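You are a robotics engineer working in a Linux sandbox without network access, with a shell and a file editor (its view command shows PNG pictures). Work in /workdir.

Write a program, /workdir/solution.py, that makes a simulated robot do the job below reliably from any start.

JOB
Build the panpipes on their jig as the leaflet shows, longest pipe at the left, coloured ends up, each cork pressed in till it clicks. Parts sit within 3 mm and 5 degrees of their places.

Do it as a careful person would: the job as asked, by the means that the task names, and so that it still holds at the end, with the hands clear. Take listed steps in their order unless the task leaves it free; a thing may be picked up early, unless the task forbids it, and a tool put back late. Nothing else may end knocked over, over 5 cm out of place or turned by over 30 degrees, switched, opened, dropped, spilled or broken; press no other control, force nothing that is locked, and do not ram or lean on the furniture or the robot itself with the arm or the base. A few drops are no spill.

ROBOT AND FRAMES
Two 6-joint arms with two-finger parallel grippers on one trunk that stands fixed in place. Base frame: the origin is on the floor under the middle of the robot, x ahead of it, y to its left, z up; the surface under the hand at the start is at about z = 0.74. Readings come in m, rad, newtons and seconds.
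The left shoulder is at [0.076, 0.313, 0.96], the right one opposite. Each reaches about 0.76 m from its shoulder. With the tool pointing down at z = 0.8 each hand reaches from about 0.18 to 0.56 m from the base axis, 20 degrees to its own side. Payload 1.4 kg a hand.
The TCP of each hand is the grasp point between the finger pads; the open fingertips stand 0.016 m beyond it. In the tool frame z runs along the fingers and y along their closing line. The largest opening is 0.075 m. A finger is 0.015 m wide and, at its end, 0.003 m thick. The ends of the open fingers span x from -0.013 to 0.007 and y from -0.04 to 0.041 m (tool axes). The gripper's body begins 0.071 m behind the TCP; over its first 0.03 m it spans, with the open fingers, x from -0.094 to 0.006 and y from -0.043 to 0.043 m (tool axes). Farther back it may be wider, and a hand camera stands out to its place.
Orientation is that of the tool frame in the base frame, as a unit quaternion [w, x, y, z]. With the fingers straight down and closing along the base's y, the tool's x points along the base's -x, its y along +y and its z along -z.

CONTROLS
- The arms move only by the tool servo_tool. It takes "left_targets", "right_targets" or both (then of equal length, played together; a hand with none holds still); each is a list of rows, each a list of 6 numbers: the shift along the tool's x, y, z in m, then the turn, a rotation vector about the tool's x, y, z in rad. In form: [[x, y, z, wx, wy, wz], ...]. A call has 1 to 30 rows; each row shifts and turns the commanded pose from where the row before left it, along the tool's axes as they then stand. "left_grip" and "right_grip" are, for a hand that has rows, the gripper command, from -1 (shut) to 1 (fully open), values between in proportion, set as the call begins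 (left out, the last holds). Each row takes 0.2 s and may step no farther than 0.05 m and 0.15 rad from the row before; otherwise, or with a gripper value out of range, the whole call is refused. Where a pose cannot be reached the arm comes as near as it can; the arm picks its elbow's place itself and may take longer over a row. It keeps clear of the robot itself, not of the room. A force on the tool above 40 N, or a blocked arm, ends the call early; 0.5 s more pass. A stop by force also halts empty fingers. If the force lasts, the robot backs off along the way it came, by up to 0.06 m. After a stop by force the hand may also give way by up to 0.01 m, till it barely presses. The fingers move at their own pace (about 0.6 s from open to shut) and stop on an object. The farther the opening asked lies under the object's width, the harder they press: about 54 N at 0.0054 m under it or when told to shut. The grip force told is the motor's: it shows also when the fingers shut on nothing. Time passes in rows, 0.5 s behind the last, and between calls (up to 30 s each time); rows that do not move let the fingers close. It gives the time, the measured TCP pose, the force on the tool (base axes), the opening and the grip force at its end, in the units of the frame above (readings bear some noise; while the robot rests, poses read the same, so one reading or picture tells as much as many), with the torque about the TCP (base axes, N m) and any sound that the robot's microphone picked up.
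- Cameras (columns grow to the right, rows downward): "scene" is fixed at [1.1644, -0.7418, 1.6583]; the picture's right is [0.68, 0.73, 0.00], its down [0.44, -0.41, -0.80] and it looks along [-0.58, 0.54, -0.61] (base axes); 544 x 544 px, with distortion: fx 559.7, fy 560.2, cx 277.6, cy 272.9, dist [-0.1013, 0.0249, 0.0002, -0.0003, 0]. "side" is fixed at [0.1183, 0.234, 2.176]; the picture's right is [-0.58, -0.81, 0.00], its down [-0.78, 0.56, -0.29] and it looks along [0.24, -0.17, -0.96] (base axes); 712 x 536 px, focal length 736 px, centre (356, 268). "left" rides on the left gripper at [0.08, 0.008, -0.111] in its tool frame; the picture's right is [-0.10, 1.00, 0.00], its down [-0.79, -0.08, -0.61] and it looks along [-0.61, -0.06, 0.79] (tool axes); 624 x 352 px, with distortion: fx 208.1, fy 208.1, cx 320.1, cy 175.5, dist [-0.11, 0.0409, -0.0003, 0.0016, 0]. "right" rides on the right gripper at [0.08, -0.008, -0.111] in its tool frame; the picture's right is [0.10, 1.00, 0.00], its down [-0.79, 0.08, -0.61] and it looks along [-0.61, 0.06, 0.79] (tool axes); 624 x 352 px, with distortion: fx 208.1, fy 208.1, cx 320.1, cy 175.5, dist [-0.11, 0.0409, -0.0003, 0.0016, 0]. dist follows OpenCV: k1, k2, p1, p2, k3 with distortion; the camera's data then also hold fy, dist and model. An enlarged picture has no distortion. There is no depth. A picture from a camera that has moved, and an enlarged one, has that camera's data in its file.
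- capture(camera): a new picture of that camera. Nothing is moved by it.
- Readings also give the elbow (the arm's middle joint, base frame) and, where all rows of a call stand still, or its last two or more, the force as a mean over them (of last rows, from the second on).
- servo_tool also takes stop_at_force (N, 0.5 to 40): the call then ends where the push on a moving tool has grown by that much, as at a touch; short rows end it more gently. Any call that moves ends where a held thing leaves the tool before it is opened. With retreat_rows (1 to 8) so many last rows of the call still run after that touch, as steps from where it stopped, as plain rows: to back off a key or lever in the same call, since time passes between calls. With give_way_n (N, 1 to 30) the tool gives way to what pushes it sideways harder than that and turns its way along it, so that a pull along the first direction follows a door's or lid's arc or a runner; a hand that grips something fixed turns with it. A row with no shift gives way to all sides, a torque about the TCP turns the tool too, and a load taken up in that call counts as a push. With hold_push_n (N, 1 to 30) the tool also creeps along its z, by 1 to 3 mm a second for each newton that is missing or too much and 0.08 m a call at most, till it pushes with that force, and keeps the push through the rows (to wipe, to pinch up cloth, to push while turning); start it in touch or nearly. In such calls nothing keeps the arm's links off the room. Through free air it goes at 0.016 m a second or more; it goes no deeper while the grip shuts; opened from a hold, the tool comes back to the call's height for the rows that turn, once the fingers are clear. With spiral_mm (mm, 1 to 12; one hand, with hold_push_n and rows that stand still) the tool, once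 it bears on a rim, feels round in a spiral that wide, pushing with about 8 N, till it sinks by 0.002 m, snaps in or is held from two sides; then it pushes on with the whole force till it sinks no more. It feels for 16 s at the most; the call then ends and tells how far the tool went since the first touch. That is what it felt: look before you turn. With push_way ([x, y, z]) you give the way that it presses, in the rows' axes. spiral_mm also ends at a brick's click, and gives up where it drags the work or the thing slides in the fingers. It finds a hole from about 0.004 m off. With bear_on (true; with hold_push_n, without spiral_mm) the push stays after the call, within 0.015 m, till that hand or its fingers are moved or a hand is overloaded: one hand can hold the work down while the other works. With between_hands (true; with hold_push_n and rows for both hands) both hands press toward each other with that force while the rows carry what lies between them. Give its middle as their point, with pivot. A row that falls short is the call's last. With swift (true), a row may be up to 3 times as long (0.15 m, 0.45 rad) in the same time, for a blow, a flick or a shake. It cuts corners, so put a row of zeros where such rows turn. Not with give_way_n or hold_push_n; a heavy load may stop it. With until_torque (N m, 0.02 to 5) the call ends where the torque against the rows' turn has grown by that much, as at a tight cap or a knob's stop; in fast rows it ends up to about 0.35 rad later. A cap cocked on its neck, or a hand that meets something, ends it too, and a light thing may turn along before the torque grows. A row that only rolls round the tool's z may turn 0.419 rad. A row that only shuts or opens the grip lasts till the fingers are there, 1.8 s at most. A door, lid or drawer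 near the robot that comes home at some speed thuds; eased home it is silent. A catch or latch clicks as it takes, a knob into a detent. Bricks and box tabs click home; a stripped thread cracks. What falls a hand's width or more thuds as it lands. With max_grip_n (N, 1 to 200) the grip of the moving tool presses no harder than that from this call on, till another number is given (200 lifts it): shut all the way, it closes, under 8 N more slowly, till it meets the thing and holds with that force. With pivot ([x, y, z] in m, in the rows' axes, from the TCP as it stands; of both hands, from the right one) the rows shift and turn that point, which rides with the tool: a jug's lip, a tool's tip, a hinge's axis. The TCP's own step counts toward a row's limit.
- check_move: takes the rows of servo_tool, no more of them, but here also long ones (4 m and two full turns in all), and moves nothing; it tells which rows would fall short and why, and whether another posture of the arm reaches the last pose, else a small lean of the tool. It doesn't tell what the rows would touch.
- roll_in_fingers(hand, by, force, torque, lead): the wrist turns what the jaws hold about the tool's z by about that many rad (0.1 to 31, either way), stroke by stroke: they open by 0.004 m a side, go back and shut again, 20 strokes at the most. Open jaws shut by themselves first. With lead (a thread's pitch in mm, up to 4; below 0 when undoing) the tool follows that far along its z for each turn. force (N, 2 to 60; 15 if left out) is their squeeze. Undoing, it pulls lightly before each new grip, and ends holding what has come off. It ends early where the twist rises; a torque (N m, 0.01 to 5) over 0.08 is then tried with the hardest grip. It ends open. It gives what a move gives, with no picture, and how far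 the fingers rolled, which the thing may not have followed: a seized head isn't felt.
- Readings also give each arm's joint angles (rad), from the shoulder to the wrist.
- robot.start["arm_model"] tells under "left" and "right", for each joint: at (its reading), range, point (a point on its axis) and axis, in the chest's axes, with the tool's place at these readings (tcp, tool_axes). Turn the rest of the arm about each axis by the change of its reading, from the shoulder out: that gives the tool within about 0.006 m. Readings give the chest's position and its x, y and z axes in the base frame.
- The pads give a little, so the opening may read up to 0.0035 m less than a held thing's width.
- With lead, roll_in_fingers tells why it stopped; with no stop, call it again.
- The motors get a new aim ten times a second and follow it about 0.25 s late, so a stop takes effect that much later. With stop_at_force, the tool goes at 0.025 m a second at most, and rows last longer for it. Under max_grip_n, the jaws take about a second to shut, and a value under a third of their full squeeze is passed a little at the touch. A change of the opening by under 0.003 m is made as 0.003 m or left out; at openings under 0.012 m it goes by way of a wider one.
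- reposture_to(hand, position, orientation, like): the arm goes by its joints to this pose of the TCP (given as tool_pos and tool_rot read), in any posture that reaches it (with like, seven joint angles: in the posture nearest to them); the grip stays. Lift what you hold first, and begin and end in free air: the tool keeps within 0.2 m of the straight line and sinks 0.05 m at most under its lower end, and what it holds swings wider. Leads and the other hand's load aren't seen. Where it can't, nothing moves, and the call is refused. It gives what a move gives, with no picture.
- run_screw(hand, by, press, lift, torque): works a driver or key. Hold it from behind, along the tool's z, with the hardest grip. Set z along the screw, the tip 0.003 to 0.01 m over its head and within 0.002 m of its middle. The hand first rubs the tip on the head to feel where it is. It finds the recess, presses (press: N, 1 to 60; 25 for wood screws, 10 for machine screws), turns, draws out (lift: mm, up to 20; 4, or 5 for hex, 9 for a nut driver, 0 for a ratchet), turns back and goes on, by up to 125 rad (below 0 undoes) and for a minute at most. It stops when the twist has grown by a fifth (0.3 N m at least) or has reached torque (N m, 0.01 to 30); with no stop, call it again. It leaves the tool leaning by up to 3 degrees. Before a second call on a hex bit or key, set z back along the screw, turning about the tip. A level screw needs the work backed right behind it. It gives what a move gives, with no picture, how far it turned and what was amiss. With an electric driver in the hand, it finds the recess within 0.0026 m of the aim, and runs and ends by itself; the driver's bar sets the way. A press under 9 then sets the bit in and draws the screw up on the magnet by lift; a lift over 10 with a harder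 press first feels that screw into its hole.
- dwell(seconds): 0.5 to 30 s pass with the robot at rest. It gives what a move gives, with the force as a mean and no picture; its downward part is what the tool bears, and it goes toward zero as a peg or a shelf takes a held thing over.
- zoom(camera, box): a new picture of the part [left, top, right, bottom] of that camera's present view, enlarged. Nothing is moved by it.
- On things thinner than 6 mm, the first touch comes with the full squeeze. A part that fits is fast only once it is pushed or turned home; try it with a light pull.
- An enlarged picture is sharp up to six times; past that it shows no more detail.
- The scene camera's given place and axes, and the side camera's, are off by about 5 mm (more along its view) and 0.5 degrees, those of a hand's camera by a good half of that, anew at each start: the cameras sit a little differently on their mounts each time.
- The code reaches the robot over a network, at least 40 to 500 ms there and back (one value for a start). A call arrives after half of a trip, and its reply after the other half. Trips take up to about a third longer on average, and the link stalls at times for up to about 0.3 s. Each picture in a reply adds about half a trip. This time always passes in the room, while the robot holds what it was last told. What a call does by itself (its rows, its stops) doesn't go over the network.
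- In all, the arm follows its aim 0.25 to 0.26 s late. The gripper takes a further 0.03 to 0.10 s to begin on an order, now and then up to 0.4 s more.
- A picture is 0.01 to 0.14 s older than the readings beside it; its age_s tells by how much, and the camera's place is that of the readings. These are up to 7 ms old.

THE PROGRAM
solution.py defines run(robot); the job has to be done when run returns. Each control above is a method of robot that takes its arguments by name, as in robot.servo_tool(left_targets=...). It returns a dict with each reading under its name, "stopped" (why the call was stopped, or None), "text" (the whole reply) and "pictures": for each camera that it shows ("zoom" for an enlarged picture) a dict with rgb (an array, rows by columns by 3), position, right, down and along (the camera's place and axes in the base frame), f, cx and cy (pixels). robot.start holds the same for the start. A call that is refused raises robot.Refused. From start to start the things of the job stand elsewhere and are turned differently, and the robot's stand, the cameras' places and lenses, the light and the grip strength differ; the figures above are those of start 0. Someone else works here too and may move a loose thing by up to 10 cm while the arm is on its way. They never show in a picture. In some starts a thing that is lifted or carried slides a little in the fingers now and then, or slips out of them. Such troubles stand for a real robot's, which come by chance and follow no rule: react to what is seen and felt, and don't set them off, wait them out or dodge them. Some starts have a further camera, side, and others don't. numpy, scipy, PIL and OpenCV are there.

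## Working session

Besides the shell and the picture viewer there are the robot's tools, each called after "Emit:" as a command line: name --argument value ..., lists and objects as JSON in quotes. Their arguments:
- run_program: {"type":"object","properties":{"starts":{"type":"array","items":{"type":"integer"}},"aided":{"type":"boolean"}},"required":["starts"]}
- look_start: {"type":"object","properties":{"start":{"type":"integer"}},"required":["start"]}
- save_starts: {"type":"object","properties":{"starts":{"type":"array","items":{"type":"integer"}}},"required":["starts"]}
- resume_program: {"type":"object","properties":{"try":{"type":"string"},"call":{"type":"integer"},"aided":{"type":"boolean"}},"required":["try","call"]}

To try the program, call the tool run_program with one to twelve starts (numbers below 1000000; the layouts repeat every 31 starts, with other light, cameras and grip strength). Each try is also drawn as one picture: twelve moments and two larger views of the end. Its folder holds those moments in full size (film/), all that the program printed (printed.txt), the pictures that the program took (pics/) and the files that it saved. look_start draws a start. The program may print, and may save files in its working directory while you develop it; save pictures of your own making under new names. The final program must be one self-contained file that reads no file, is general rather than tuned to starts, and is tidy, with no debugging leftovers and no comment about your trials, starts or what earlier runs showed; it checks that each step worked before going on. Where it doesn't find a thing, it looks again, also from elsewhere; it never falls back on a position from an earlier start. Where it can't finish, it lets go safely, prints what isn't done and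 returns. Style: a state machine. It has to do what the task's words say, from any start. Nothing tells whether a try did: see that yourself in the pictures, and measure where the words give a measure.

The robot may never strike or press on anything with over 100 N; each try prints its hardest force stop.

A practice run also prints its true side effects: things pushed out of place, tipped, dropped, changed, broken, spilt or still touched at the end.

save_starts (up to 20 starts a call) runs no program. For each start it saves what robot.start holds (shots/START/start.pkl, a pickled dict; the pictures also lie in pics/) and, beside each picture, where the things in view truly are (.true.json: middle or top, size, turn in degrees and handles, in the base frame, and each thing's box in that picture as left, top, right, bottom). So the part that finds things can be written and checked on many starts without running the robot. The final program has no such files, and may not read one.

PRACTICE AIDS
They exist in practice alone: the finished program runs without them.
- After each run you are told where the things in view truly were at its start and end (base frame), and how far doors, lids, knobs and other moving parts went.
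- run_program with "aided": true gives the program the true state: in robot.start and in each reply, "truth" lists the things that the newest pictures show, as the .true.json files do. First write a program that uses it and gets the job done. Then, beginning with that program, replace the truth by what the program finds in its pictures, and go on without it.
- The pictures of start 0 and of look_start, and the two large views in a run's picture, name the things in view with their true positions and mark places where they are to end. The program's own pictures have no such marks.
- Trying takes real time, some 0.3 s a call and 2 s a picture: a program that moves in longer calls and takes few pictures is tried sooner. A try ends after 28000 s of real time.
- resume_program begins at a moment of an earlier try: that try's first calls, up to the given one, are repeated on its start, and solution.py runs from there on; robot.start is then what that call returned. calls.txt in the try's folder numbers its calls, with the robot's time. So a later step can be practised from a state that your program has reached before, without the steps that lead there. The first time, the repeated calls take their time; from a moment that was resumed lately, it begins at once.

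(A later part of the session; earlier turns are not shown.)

```bash
cd /workdir && cat src/60_planning.py
```

```text
# ---------------------------------------------------------------- clearance and paths

FAR = 0.03
TRAVEL_MARGIN, CLUTTER_HEIGHT = 0.014, 0.018


class Space:
    """The free space of one arm, with its fingers gap mm apart and, maybe, a load (shape, pose in the tool)."""

    def __init__(self, hand, bias, bodies, gap, load=None):
        self.hand, self.bias = hand, bias
        self.bodies = [(shape, inv(T), apply(T, shape.corners())) for shape, T in bodies]
        on_tool = np.vstack([hand_shape(gap).balls, CAMERA_STALK.balls])
        own = len(on_tool)
        if load:
            on_tool = np.vstack([on_tool, np.c_[apply(load[1], load[0].balls[:, :3]), load[0].balls[:, 3]]])
        slack = 0.035 * np.maximum(np.linalg.norm(on_tool[:, :3] - EZ * TIP * MM, axis=1) - 0.02, 0)
        slack[own:] *= 0.3
        self.groups = [(6, on_tool[:, :3])] + [(j, s.balls[:, :3]) for j, s in LINKS.items() if j > 1]
        self.radii = np.concatenate([on_tool[:, 3] + slack] + [s.balls[:, 3] + 0.008 for j, s in LINKS.items() if j > 1])

    def clearance(self, qs, floor=TABLE):
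        """For each row of joint angles: the least distance from the floor and the bodies, up to FAR."""
        if len(qs) > 1000:
            return np.concatenate([self.clearance(rows, floor) for rows in np.array_split(qs, len(qs) // 500)])
        frames = link_poses(self.hand, qs)
        centres = np.concatenate([apply(frames[j], points) for j, points in self.groups], 1)
        gaps = centres[..., 2] - floor - self.radii
        x, y, z = np.moveaxis(centres, -1, 0).astype(np.float32)
        reach = np.float32(self.radii + FAR)
        for shape, back, corners in self.bodies:
            low, high = np.float32(corners.min(0)), np.float32(corners.max(0))
            rows, balls = np.nonzero((z < high[2] + reach) & (x > low[0] - reach) & (x < high[0] + reach)
                                     & (y > low[1] - reach) & (y < high[1] + reach))
            if len(rows):
                distance = shape.distance(apply(back, centres[rows, balls])) - self.radii[balls]
                gaps[rows, balls] = np.minimum(gaps[rows, balls], distance)
        return np.minimum(gaps.min(1), FAR)

    def cost(self, poses, way, wanted=0.004, least=0.0008):
        """How awkward each tool pose (..., 4, 4) is, moved by each motion of the way; infinite where it can't be done.

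        Awkward are joints near their ends, a hand that comes from the other arm's side, and little clearance.
        """
        lifted = way[:, None] @ poses.reshape(-1, 4, 4)
        qs, room = joint_angles(self.hand, lifted, self.bias)
        room = room.min(0)
        cost = np.where((room > 2.5 * DEG) & (lifted[0, :, 2, 2] < 0.2), 3 * np.maximum(1 - room / (14 * DEG), 0) ** 2, np.inf)
        cost += 4 * np.maximum(np.abs(qs[0, :, 4]) - 55 * DEG, 0)
        cost += 2 * np.maximum(SIDE[self.hand] * lifted[0, :, 1, 2] - 0.3, 0)
        free = np.full(len(cost), FAR)
        for level in qs:
            index = np.flatnonzero(np.isfinite(cost) & (free > least))
            if len(index):
                free[index] = np.minimum(free[index], self.clearance(level[index]))
        return np.where(free > least, cost + 4 * np.maximum(1 - free / wanted, 0) ** 2, np.inf).reshape(poses.shape[:-2])

    def way_up(self, q, floor=TABLE + CLUTTER_HEIGHT):
        """Rows of joint angles that lead straight up from q, as far as that brings the arm into the clear."""
        T = link_poses(self.hand, q)[6]
        qs, room = joint_angles(self.hand, np.array([raised(T, 0.01 * k) for k in range(19)]), self.bias)
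        free = np.minimum(self.clearance(qs, floor), TRAVEL_MARGIN)
        usable = np.cumprod((free > min(free[0] - 0.001, 0.003)) & (room > min(room[0] - 1e-6, DEG)))
        return [q] + list(qs[1:1 + np.argmax(np.where(usable, free - 0.0001 * np.arange(len(qs)), -1))])

    def path(self, start, goal):
        """Joint-space corners of a free way from start to goal, or None. It leaves and enters narrow places vertically."""
        out, into = self.way_up(start), self.way_up(goal)
        between = self._link(out[-1], into[-1])
        return out[:-1] + between + into[-2::-1] if between else self._link(start, goal)

    def _link(self, start, goal):
        """A free way that may pass closer near its ends."""
        ends, floor = np.array([start, goal]), TABLE + CLUTTER_HEIGHT
        end_points = link_poses(self.hand, ends)[6][:, :3, 3]
        end_free = self.clearance(ends, floor)

        def free_share(a, b):
            shares = np.linspace(0, 1, int(np.abs(b - a).max() / 0.02) + 2)[1:]
            qs = a + shares[:, None] * (b - a)
            away = np.linalg.norm(link_poses(self.hand, qs)[6][:, None, :3, 3] - end_points, axis=-1)
            needed = np.minimum((end_free - 0.001 + 0.15 * away).min(1), TRAVEL_MARGIN)
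            blocked = np.flatnonzero(self.clearance(qs, floor) < needed)
            return 1.0 if not len(blocked) else 0.8 * shares[blocked[0]] - 0.8 * shares[0]

        corners = [start, goal] if free_share(start, goal) == 1 else self._grow_trees(start, goal, free_share)
        for _ in range(2 if corners and len(corners) > 2 else 0):
            dense = [a + (b - a) * t for a, b in zip(corners, corners[1:]) for t in (0, 1 / 3, 2 / 3)] + [corners[-1]]
            corners, k = [dense[0]], 0
            while k < len(dense) - 1:
                k = next(j for j in range(len(dense) - 1, k, -1) if j == k + 1 or free_share(dense[k], dense[j]) == 1)
                corners.append(dense[k])
        return corners

    def _grow_trees(self, start, goal, free_share):
        trees = [[[start]], [[goal]]]
        low = np.minimum(JOINT_LOW + self.bias + 0.05, np.minimum(start, goal))
        high = np.maximum(JOINT_HIGH + self.bias - 0.05, np.maximum(start, goal))

        def grow(tree, target):
            branch = min(tree, key=lambda b: norm((b[-1] - target) * [1, 1, 0.8, 0.5, 0.4, 0.3]))
            share = free_share(branch[-1], target)
            if share > 0:
                tree.append(branch + [branch[-1] + share * (target - branch[-1])])
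            return share

        for turn in range(800):
            mine, other = trees[turn % 2], trees[1 - turn % 2]
            upward = np.array([0, -0.5, 0.15, 0, 0, 0]) * RANDOM.random()
            target = start + (goal - start) * RANDOM.uniform(-0.1, 1.1, 6) + upward + RANDOM.normal(size=6) * (0.1 + turn / 800)
            if grow(mine, np.clip(target, low, high)) > 0 and grow(other, mine[-1][-1]) == 1:
                return trees[0][-1] + trees[1][-1][-2::-1]
        return None


# ---------------------------------------------------------------- parts, their grips and their berths

TIP_CORNERS = np.array([[FINGER_FRONT, 0, TIP], [FINGER_BACK, 0, TIP]])
ROUND_TURNS, HALF_TURNS = spins(EZ, np.arange(36) * 10 * DEG), spins(EZ, [0, np.pi])
QUARTER = spins(EZ, np.pi / 2)
ON_SIDE = raised(spins(EY, -np.pi / 2), PIPE_RADIUS * MM)


def flat_stances(yaws, rest=np.eye(4)):
    return [flat_pose(0, 0, TABLE, yaw * DEG) @ rest for yaw in yaws]


def tip_grip(tilt, point, overlap, reach):
    """The tool's pose on a part: the fingertips go overlap mm below the point and reach mm beyond it."""
    R = tool_rotation(0, tilt * DEG)
    corners = TIP_CORNERS @ R.T
    side = 1 if tilt >= 0 else -1
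    offset = [side * (reach - (side * corners[:, 0]).max()), 0, -overlap - corners[:, 2].min()]
    return pose(R, (np.array(point) + offset) * MM)


class Grips:
    """Grips of one width (mm): tool poses in the part's frame, by grip and by turn, with a price for each grip.

    A rough grip may twist the part: it will only do to move the part to a handier place.
    """

    def __init__(self, width, grips, turns, rough=False):
        poses, self.prices = (np.array(column) for column in zip(*grips))
        self.width, self.turns, self.rough, self.holds = width, turns, rough, turns[None] @ poses[:, None]

    def fits(self, gap):
        """Whether the fingers' opening agrees with holding the part."""
        return self.width - (11 if self.rough else 4) <= gap <= self.width + 2


class Part(Thing):
    """A thing to be built in, by the first kind of its grips."""

    def __init__(self, name, shape, stances, step, grips):
        super().__init__(name, shape, stances, step)
        self.grips, self.clicked, self.presses = grips, False, 0

    @property
    def placed(self):
        return self.berth is not None and self.berth.final


def new_band(name, shape):
    across = [(QUARTER @ tip_grip(tilt, (along, 0, 0), 5, 6), abs(along) / 80 + abs(tilt - 10) / 80)
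              for along in (-79, -68, -45, -22, 0, 22, 45, 68, 79) for tilt in (-35, -25, -12, 0, 15, 25, 35, 43, 50)]
    end_wall = [(shift((0, (BAND_LENGTH - BAND_WALL) / 2 * e * MM, 0)) @ tip_grip(tilt, (0, 0, 0), -1.2, 6 + tilt / 24), 1.5)
                for e in (-1, 1) for tilt in (0, 20, 35, 45, 51)]
    side_wall = [(shift(((BAND_WIDTH - BAND_WALL) / 2 * e * MM, 0, 4 * MM)) @ spins(EY, e * lean * DEG) @ QUARTER
                  @ tip_grip(tilt, (along, 0, 0), 5, 6), 1.0 + lean / 15 + abs(along) / 150)
                 for e in (-1, 1) for lean in (0, 12, 22, 32) for along in (-62, 0, 62) for tilt in (-30, -15, 0, 20, 35, 48)]
    return Part(name, shape, flat_stances(range(0, 180, 4), raised(np.eye(4), BAND_HEIGHT / 2 * MM)), 0.005,
                [Grips(BAND_WIDTH, across, HALF_TURNS), Grips(BAND_WALL, end_wall + side_wall, HALF_TURNS, rough=True)])


def new_pipe(k):
    length = PIPE_LENGTHS[k]
    top = [(tip_grip(tilt, (0, 0, length), overlap, 6.3), price + abs(tilt) / 90)
           for tilt in (-75, -60, -45, -30, -15, 0, 15, 30, 37, 45, 52, 60, 75) for overlap, price in ((13, 0.7), (20, 0.0))]
    stances = flat_stances(range(0, 360, 5), ON_SIDE @ raised(np.eye(4), -length / 2 * MM))
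    return Part(f"pipe {k + 1}", PIPES[k], stances, 0.005, [Grips(2 * PIPE_RADIUS, top, ROUND_TURNS)])


@functools.lru_cache(maxsize=1)
def cork_grips():
    def lying(middle, heading, tilt, reach=6, lean=0):
        return (raised(spins(EY, np.pi / 2), middle * MM) @ spins(EZ, heading * DEG) @ spins(EX, lean * DEG)
                @ tip_grip(tilt, (0, 0, 0), 5.5 - abs(lean) / 4, reach))

    head = [(tip_grip(tilt, (0, 0, CORK_HEAD), 11.5 - max(-tilt - 45, 0) / 10, 6.0), abs(tilt) / 90)
            for tilt in (-70, -60, -50, -45, -30, -15, 0, 15, 30, 45, 55, 65, 75, 90)]
    across = [(lying(CORK_HEAD / 2, heading, tilt), 0.3) for heading in (0, 180) for tilt in (-30, -15, 0, 15, 30, 45)]
    askew = [(lying(CORK_HEAD / 2 if abs(np.sin(heading * DEG)) < 0.4 else 2, heading, tilt, reach, lean),
              2.5 + abs(reach - 6) / 4 + abs(lean) / 12)
             for heading in range(0, 360, 15) for tilt in (-20, 0, 12, 24, 36, 48) for reach in (3, 6, 9) for lean in (-20, -10, 0, 10, 20)]
    return [Grips(2 * PIPE_RADIUS, head, ROUND_TURNS), Grips(2 * PIPE_RADIUS, across, ROUND_TURNS),
            Grips(25, askew, HALF_TURNS[:1], rough=True)]


def new_cork():
    return Part("cork", CORK, flat_stances(range(0, 360, 20), ON_SIDE), 0.003, cork_grips())


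Gate = collections.namedtuple("Gate", "height marks stance")


def gate(height, marks, offset=0.0, pitch=0.0):
    """A narrow place on the way down to a seat, where the marks have to be in line (all in mm).

    The part passes it offset along y, and pitched by that many degrees about its first mark.
    """
    marks = np.array(marks) * MM
    return Gate(height * MM, marks, shift(marks[0] + EY * offset * MM) @ spins(EX, pitch * DEG) @ shift(-marks[0]))


NO_GATE = gate(0, [(0, 0, 0)])


class Berth:
    """A seat for a part, on a base or on the table. The part comes down onto it from entry mm above, through gates."""

    def __init__(self, base, seat, entry=0.0, gates=(NO_GATE,), final=False, price=0.0):
        self.base, self.seat, self.entry, self.gates, self.final, self.price = base, seat, entry * MM, gates, final, price

    @property
    def pose(self):
        return self.base.pose @ self.seat if self.base else self.seat

    @property
    def lying(self):
        return self.base is None

    def lift(self, passage, height):
        """The motion that takes a part from its seat to a height, in its stance for a gate."""
        return raised(self.pose @ passage.stance @ inv(self.pose), height)

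    @property
    def way(self):
        """The motions from the seat to the stations on the way in, from the bottom up."""
        first, last = self.gates[0], self.gates[-1]
        stations = [(last, 0), (last, last.height / 2 + 0.005)] + [(passage, passage.height + 0.006) for passage in self.gates[:0:-1]]
        return np.array([self.lift(*station) for station in stations + [(first, self.entry + 0.018)]])


def socket(base, place, depth, tip=0.0, final=False):
    """The berth of a round part that goes depth mm onto a peg or into a hole; its tip lies that far under its origin."""
    return Berth(base, shift(np.array(place) * MM), depth, [gate(depth, [(0, 0, -tip)])], final)


def band_pocket(jig):
    ends = [(0, e * BAND_LENGTH / 2, -BAND_HEIGHT / 2) for e in (-1, 1)]
    return Berth(jig, raised(np.eye(4), (SEAT_TOP + BAND_HEIGHT / 2) * MM), PEG_TOP - SEAT_TOP, [gate(LIP_TOP - SEAT_TOP, ends)], True)


def strap_posts(jig, pitches=(), price=0.0):
    """The strap takes in one pipe after the other. Pitched over the long ones, it can be held lower at its short end."""
    heights = [JIG_TOP + length - POST_TOP for length in PIPE_LENGTHS]
    gates = [gate(height, [(0, peg_offset(k), -BAND_HEIGHT / 2)], 2.5 * (k == 0 or pitch > 0) + BAND_HEIGHT * np.sin(pitch * DEG), pitch)
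             for k, (height, pitch) in enumerate(itertools.zip_longest(heights, pitches, fillvalue=0))]
    return Berth(jig, raised(np.eye(4), (POST_TOP + BAND_HEIGHT / 2) * MM), heights[0], gates, True, price)
```

```bash
cd /workdir && cat src/70_control.py src/30_things.py
```

```text
# ---------------------------------------------------------------- moving an arm

class Mishap(Exception):
    """A step did not go as planned."""


def read_pose(reply, hand):
    w, x, y, z = reply[f"{hand}_tool_rot"]
    return pose(Rotation.from_quat([x, y, z, w]).as_matrix(), reply[f"{hand}_tool_pos"])


class Arm:
    """One arm. Poses given to it are true ones: it allows for its joints' errors and for their lag.

    Its frames: the chain of joints, their play, the tool (with the noise of one reading) and the camera.
    aim is the commanded pose, and lead tells for each joint how far the command has to be ahead of it.
    """

    PLAY, CREEP, NOISE, MOUNT = spread(0.7, 0.25), spread(0.08, 0.03), spread(0.17, 0.05), spread(3.0, 0.35)
    STIFFNESS = np.array([250.0, 300.0, 300.0, 20.0, 13.0, 13.0])
    STICTION = np.array([0, 0, 0, 0, 0.35, 0.35]) * DEG
    WIDEST, ROW_LIMITS, MOST_MISS = 75, (0.048, 0.145), 0.004
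    SOUNDS = {"snap": "click", "click": "click", "thud": "thud"}

    def __init__(self, robot, hand, belief, heard):
        self.robot, self.hand, self.belief, self.heard = robot, hand, belief, heard
        self.reply = robot.start
        self.read = self.aim = read_pose(robot.start, hand)
        self.lead = np.zeros(6)
        self.lens = View(robot.start["pictures"][hand])
        self.chain = Chain(hand, self.read)
        self.play = Frame(self.chain, np.eye(4))
        self.tool = Frame(self.play, np.eye(4))
        self.camera = Frame(self.tool, inv(self.read) @ self.lens.pose)
        for frame, cov in ((self.chain, Chain.DOUBT), (self.play, self.PLAY), (self.tool, self.NOISE), (self.camera, self.MOUNT)):
            belief.restart(frame, cov)
        self.load = None

    @property
    def pose(self):
        return self.tool.pose

    @property
    def gap(self):
        return int(round(self.reply[f"{self.hand}_finger_gap"] / MM))

    @property
    def force(self):
        return np.array(self.reply[f"{self.hand}_ft_force"], float)

    def bodies(self, fine=False, T=None):
        """The arm's bodies as they look, or with room round them; with the tool where it is, or at the pose T."""
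        frames = self.chain.frames[:6] + [self.pose] if T is None else link_poses(self.hand, self.angles_for(T))
        links, hand = (LINKS, hand_shape(self.gap)) if fine else (LINK_BULKS, HAND_BULK)
        return [(shape, frames[j]) for j, shape in links.items()] + [(hand, frames[6]), (CAMERA_STALK, frames[6])]

    def take_reading(self, reply, swings=()):
        self.reply, read, before = reply, read_pose(reply, self.hand), self.chain.read_q
        if np.array_equal(read, self.read):
            return
        self.read = read
        self.chain.read(read, swings)
        moved = np.abs(self.chain.read_q - before)
        keep, keep_backlash = np.exp(-norm(moved) / 0.6), 0.85 * np.exp(-moved[0] / (4 * Chain.BACKLASH))
        self.belief.loosen(self.chain, (1 - keep_backlash ** 2) * Chain.BACKLASH_DOUBT, 1 - (1 - keep_backlash) * np.eye(12)[6])
        self.play.local, self.tool.local = to_pose(keep * to_step(self.play.local)), np.eye(4)
        self.belief.loosen(self.play, (1 - keep ** 2) * self.PLAY + self.CREEP, keep)
        self.belief.restart(self.tool, self.NOISE)

    def listen(self, reply):
        self.heard.update(kind for word, kind in self.SOUNDS.items() if word in str(reply.get("heard")))

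    def angles_for(self, T):
        return joint_angles(self.hand, T @ inv(self.play.local))[0]

    def servo(self, aims, opening=None, **how):
        """Command a series of poses in one call; the opening is in mm."""
        if opening is not None:
            how[f"{self.hand}_grip"] = float(np.clip(2 * opening / self.WIDEST - 1, -1, 1))
        rows = [to_step(inv(a) @ b).tolist() for a, b in zip([self.aim] + aims, aims)]
        reply = self.robot.servo_tool(**{f"{self.hand}_targets": rows}, **how)
        swings = joint_angles(self.hand, np.array(aims))[0][:, 0] - self.lead[0]
        self.take_reading(reply, swings[np.abs(swings - swings[-1]) > 3 * Chain.BACKLASH])
        self.aim = aims[-1]
        self.listen(reply)
        if reply["stopped"] or "out of reach" in reply["text"]:
            self.aim, self.lead = self.read, np.zeros(6)
            raise Mishap(f"the {self.hand} arm was stopped: {reply['stopped'] or 'it could go no farther'}")

    def follow(self, qs, **how):
        """Go through rows of true joint angles, and come to rest."""
        motors = qs - np.array([self.chain.bias(q - self.chain.errors[:6]) for q in qs])
        swings = np.r_[[self.chain.q[0]] * 3, qs[:, 0]]
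        motors[:, 0] += Chain.BACKLASH * np.clip((swings[3:] - swings[:-3]) / (0.1 * DEG), -1, 1)
        aims = [self.aim]
        for aim in link_poses(self.hand, np.clip(motors + self.lead, JOINT_LOW, JOINT_HIGH))[6]:
            last, step = aims[-1], to_step(inv(aims[-1]) @ aim)
            count = int(max(norm(step[:3]) / self.ROW_LIMITS[0], norm(step[3:]) / self.ROW_LIMITS[1])) + 1
            aims += [blend(last, aim, (k + 1) / count) for k in range(count)]
        aims = aims[1:] + aims[-1:] * 2
        for chunk in np.array_split(np.array(aims), (len(aims) + 29) // 30):
            self.servo(list(chunk), **how)

    def trim(self, gain):
        """In free air: note how far the joints stay behind their aim."""
        change = joint_angles(self.hand, self.aim)[0] - self.chain.read_q - self.lead
        self.lead = self.lead + gain * np.where(self.STICTION > 0, 0.6, 1) * change

    def line(self, T, stride=0.008, point=(0, 0, 0), **how):
        """Go straight to a pose, by at most stride in each row.

        A wrist joint that is nearly right would only stick and then jump: it stays, and the others bring the point home.
        """
        step = to_step(inv(self.pose) @ T)
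        count = int(max(norm(step[:3]), 0.15 * norm(step[3:])) / stride) + 1
        qs = self.angles_for(np.array([blend(self.pose, T, (k + 1) / count) for k in range(count)]))
        change = np.where(np.abs(self.chain.q - qs[-1]) < self.STICTION, self.chain.q - qs[-1], 0)
        slopes = point_slopes(link_poses(self.hand, qs[-1]), apply(T, point))
        shifts = np.array([[1, 0, 0, 0, 0, 0], [0, 1, 0, -1, 0, 0], [0, 0, 1, -1, 0, 0]])
        change -= np.linalg.lstsq((shifts @ slopes).T, change @ slopes, rcond=0.05)[0] @ shifts
        self.follow(qs + np.outer(np.arange(1, count + 1) / count, change), **how)

    def glide(self, T, within=1.0, stride=0.008, points=((0, 0, 0),), tries=3, **how):
        """Go straight through free air, and correct till points of the tool are within so many mm of their goals."""
        for _ in range(tries):
            far = norm(T[:3, 3] - self.pose[:3, 3]) > 0.01
            self.line(T, stride, np.mean(points, 0), **how)
            self.trim(0.6 if far else 0.35)
            miss = np.linalg.norm((apply(self.pose, points) - apply(T, points)) * (1, 1, 0.6), axis=1).max()
            if miss < within * MM:
                return
        if miss > self.MOST_MISS:
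            raise Mishap(f"the {self.hand} arm does not get where it is sent")

    def rise(self, height):
        self.line(raised(self.pose, height), 0.006)
        self.trim(0.6)

    def travel(self, T, space, **how):
        """Go to a pose by a free way, slowly where it is narrow."""
        corners = space.path(self.chain.q, self.angles_for(T))
        if corners is None:
            raise Mishap(f"the {self.hand} arm finds no free way")
        qs = np.vstack([np.linspace(a, b, int(np.abs(b - a).max() / 0.008) + 2)[:-1] for a, b in zip(corners, corners[1:])]
                       + [corners[-1]])
        tool = link_poses(self.hand, qs)[6]
        marks = apply(tool, np.array([[0, 0, 0.05], [0, 0, -0.1], [0.08, 0, -0.1], [-0.09, 0, -0.1]]))
        turns = np.linalg.norm(np.diff(tool[:, :3, :3], axis=0), axis=(1, 2)) / np.sqrt(2)
        lengths = np.maximum(np.linalg.norm(np.diff(marks, axis=0), axis=-1).max(1), 0.33 * turns) + 1e-7
        along = np.cumsum(lengths)
        speeds = np.clip(1.3 * space.clearance(qs[1:]), 0.008, 0.036)
        speeds[[0, -1]] = 0.008
        speeds = np.sqrt((speeds ** 2 + 0.016 * np.abs(along[:, None] - along)).min(1))
        times = np.r_[0, np.cumsum(lengths / speeds)]
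        ticks = np.linspace(0, times[-1], int(times[-1]) + 2)[1:]
        self.follow(np.array([np.interp(ticks, times, column) for column in qs.T]).T, **how)
        self.trim(0.7)

    def bear_down(self, T, point, forces):
        """Hold a point of the tool over where the pose T has it and press down, harder and harder, till something clicks."""
        lead, start, wound = self.lead, self.pose, np.zeros(6)
        self.heard.clear()
        for force in forces:
            sunk = min(apply(self.pose, point)[2] - apply(T, point)[2], 0)
            qs = self.angles_for(raised(T, sunk))
            slopes = point_slopes(link_poses(self.hand, qs), apply(T, point))
            self.lead = lead + wound - force * slopes[:, 2] / self.STIFFNESS
            self.follow(qs[None])
            if "click" in self.heard or self.force[2] > forces[-1]:
                break
            wound += 0.6 * (self.angles_for(raised(T, apply(self.pose, point)[2] - apply(T, point)[2])) - self.chain.q)
        self.lead = lead
        self.follow(self.angles_for(T)[None])
        self.line(start)
        return "click" in self.heard

    def set_fingers(self, opening, **how):
        self.servo([self.aim], opening, **how)
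        self.servo([self.aim] * 2)

    def set_down(self):
        """Lower what is held till it touches something, let go of it and draw back."""
        start = self.pose
        with contextlib.suppress(Mishap):
            self.line(raised(start, TABLE + 0.012 - start[2, 3]), 0.004, stop_at_force=8)
        self.set_fingers(min(self.gap + 12, self.WIDEST), max_grip_n=200)
        self.load = None
        self.line(start)

    def fingertips(self):
        return apply(self.pose, np.array([(x, e * (self.gap / 2 + 3), z) for e in (-1, 1) for x, z in ((6, TIP), (-16, 2))]) * MM)

    def picture(self, points, margin, blinds):
        """A picture of the hand's camera, enlarged on the points."""
        local = apply(inv(self.camera.pose), points)
        pixels, size = self.lens.to_pixels(local), self.lens.size
        pad = margin * self.lens.f / max(np.median(local[:, 2]), 0.05)
        low, high = np.clip(pixels.min(0) - pad, 0, size), np.clip(pixels.max(0) + pad, 0, size)
        half = np.clip(((high - low) / size).max(), 1 / 6, 0.98) * size / 2
        middle = np.clip((low + high) / 2, half, size - half)
        reply = self.robot.zoom(camera=self.hand, box=[int(v) for v in np.r_[middle - half, middle + half]])
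        self.listen(reply)
        return View(reply["pictures"]["zoom"], self.camera, blinds).update()


# ---------------------------------------------------------------- the things of the job (mm)

TABLE, NEAR_EDGE = 0.74, 0.18
YELLOW, RED, BLUE = (-8.0, 16.0, -8.0), (3.0, -4.8, 1.8), (-2.8, 0.0, 2.8)
PITCH = 21.0
JIG_TOP, SEAT_TOP, LIP_TOP, PEG_TOP, POST_TOP = 20.0, 30.0, 33.4, 50.0, 62.0
BAND_LENGTH, BAND_WIDTH, BAND_HEIGHT, BAND_WALL, TAB_HEIGHT = 174.0, 27.0, 16.0, 3.0, 7.0
PIPE_LENGTHS = (172, 154, 138, 117, 105, 90, 81, 73)
PIPE_RADIUS, BORE = 9.0, 6.45
CORK_HEAD, CORK_STEM = 13.0, 9.0
STAND_TOP, STAND_PEG, BLOCK_TOP = 12.0, 34.0, 18.0
LEAFLET_LEAN = 25 * DEG
STAND_PEGS = ((52, 0), (52, -52), (52, 52), (0, 52), (0, -52), (-52, 0), (-52, -52), (-52, 52))
BLOCK_HOLES = [(x, y) for x in (-47, 0, 47) for y in (-47, 0, 47) if x or y]


def peg_offset(k):
    """Where peg k (0 is the leftmost) stands along the jig, in mm."""
    return (3.5 - k) * PITCH


def make_jig():
    s = Shape()
    s.box((-34.7, -124, 0), (34.7, 124, JIG_TOP), 2.5, foot=0.15)
    for k in range(8):
        s.round(0, peg_offset(k), 6, JIG_TOP, PEG_TOP, (0, 2), ends=(0.4, 1))
    for e in (-1, 1):
        s.box((-20, e * 83.4, JIG_TOP), (20, e * 108, SEAT_TOP), 1)
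        s.box((-20, e * 87.5, SEAT_TOP), (20, e * 92.5, LIP_TOP), 0.7, weight=0.3)
        for f in (-1, 1):
            s.box((f * 14, e * 83.5, SEAT_TOP), (f * 20, e * 87.5, LIP_TOP), 0.7, weight=0.3)
        s.round(0, e * 100, 4.95, SEAT_TOP, POST_TOP, (0, 1), ends=(0.2, 1))
        s.box((-10, e * 124, 0), (10, e * 145, 2), weight=0).round(0, e * 135, 4.5, 2, 5, weight=0)
        s.print_on([(-35.1, e * y, z) for y, z in ((49.8, 4.1), (100.2, 4.1), (100.2, 15.7), (49.8, 15.7))], -EX, 1.4)
    return s


def make_band(tint, tabs):
    """A band, about its middle, with its length along y."""
    s = Shape(2.5, tint)
    w, l, h, t = BAND_WIDTH / 2, BAND_LENGTH / 2, BAND_HEIGHT / 2, BAND_WALL
    outer, inner = np.array([w, l, h]), np.array([w - t, l - t, h])
    s.box_edges(-outer, outer, 0.8, (3, 1, 3), 0.7)
    s.box_edges(-inner, inner, 0.8, (3, 0.8, 3), 0.7, hollow=True)
    for e in (-1, 1):
        s.box((e * (w - t), -l, -h), (e * w, l, h), 0.8, weight=0).box((-w, e * (l - t), -h), (w, e * l, h), 0.8, weight=0)
        s.fill((e * (w - 4), 4 - l, -4), (e * (w - 4), l - 4, 4), 4, 14)
        if tabs:
            s.box((-7, e * (l - 2), -h), (7, e * 107, TAB_HEIGHT - h), 0.8, weight=1.5, foot=0.7)
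            s.fill((-3.5, e * 94, 3.5 - h), (3.5, e * 103.5, 3.5 - h), 3.5, 10)
        x = e * (w + 0.25)
        for z in (-5.5, 5.5):
            s.print_on([(x, -83.5, z - 0.8), (x, 83.5, z - 0.8), (x, 83.5, z + 0.8), (x, -83.5, z + 0.8)], e * EX, 0.3)
        for y in np.arange(-7, 8) * 11.14:
            s.print_on([(x, y - 4.9, 0), (x, y, 4.2), (x, y + 4.9, 0), (x, y, -4.2)], e * EX, 0.5)
    return s


def make_pipe(length):
    """A pipe, about its bottom end, with its coloured ring near the top."""
    s = Shape(2.0, YELLOW)
    s.round(0, 0, PIPE_RADIUS, 0, length, weight=0.6, ends=(2.5, 3))
    s.circle(0, 0, length, BORE, weight=4)
    s.circle(0, 0, 0, BORE, (0, -1), (0, -1), weight=4)
    for below in (4.8, 12.8):
        s.circle(0, 0, length - below, PIPE_RADIUS, (1, 0), (1, 0), weight=4)
    return s.fill((0, 0, 6), (0, 0, length - 6), PIPE_RADIUS, 9)


def make_cork():
    """A cork, about the underside of its head, with the stem downward."""
    s = Shape(1.2, YELLOW)
    s.round(0, 0, PIPE_RADIUS, 0, CORK_HEAD, (0.8, 0.8)).round(0, 0, 6, -CORK_STEM, 0, (0.8, 0), ends=(1, 0.3))
    return s.fill((0, 0, 6.5), (0, 0, 6.5), 9, 1).fill((0, 0, -4), (0, 0, -4), 6, 1)


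def make_stand(pipes=()):
    """The stand with these pipes on it, as one shape."""
    s = Shape(3.0, YELLOW if pipes else None).box((-67, -67, 0), (67, 67, STAND_TOP), 2, weight=0.5, foot=0.3)
    for k, (x, y) in enumerate(STAND_PEGS):
        if k not in pipes:
            s.round(x, y, 4.5, STAND_TOP, STAND_TOP + STAND_PEG, weight=0)
            continue
        top = STAND_TOP + PIPE_LENGTHS[k]
        s.round(x, y, PIPE_RADIUS, STAND_TOP, top, ends=(0.3, 1.5)).fill((x, y, 40), (x, y, top - 25), 9, 60)
        s.circle(x, y, top, BORE, weight=3)
        for below in (4.8, 12.8):
            s.circle(x, y, top - below, PIPE_RADIUS, (1, 0), (1, 0), weight=3)
    return s


def make_leaflet():
    """The sheet on its easel, about the middle of its lower edge. Its size varies: it is seen by its foot, and given room."""
    s = Shape(5.0, BLUE).box((1, -255, 0), (4, 255, 340), weight=0)
    s.line((0, -210, 0), (0, 210, 0), -EX, -EZ)
    for e in (-1, 1):
        s.line((0, e * 210, 0), (0, e * 210, 70), -EX, e * EY, weight=0.7)
    return s.fill((0, -170, 25), (0, 170, 25), 5, 50)


def make_block():
    s = Shape().box((-65, -65, 0), (65, 65, BLOCK_TOP), 0.3, foot=0.3)
    for x, y in BLOCK_HOLES:
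        s.circle(x, y, BLOCK_TOP, 6.6, weight=4)
    return s


JIG, STAND, BLOCK, LEAFLET, CORK = make_jig(), make_stand(), make_block(), make_leaflet(), make_cork()
PLAIN_BAND, STRAP_BAND = make_band(RED, False), make_band(BLUE, True)
PIPES = [make_pipe(length) for length in PIPE_LENGTHS]
```

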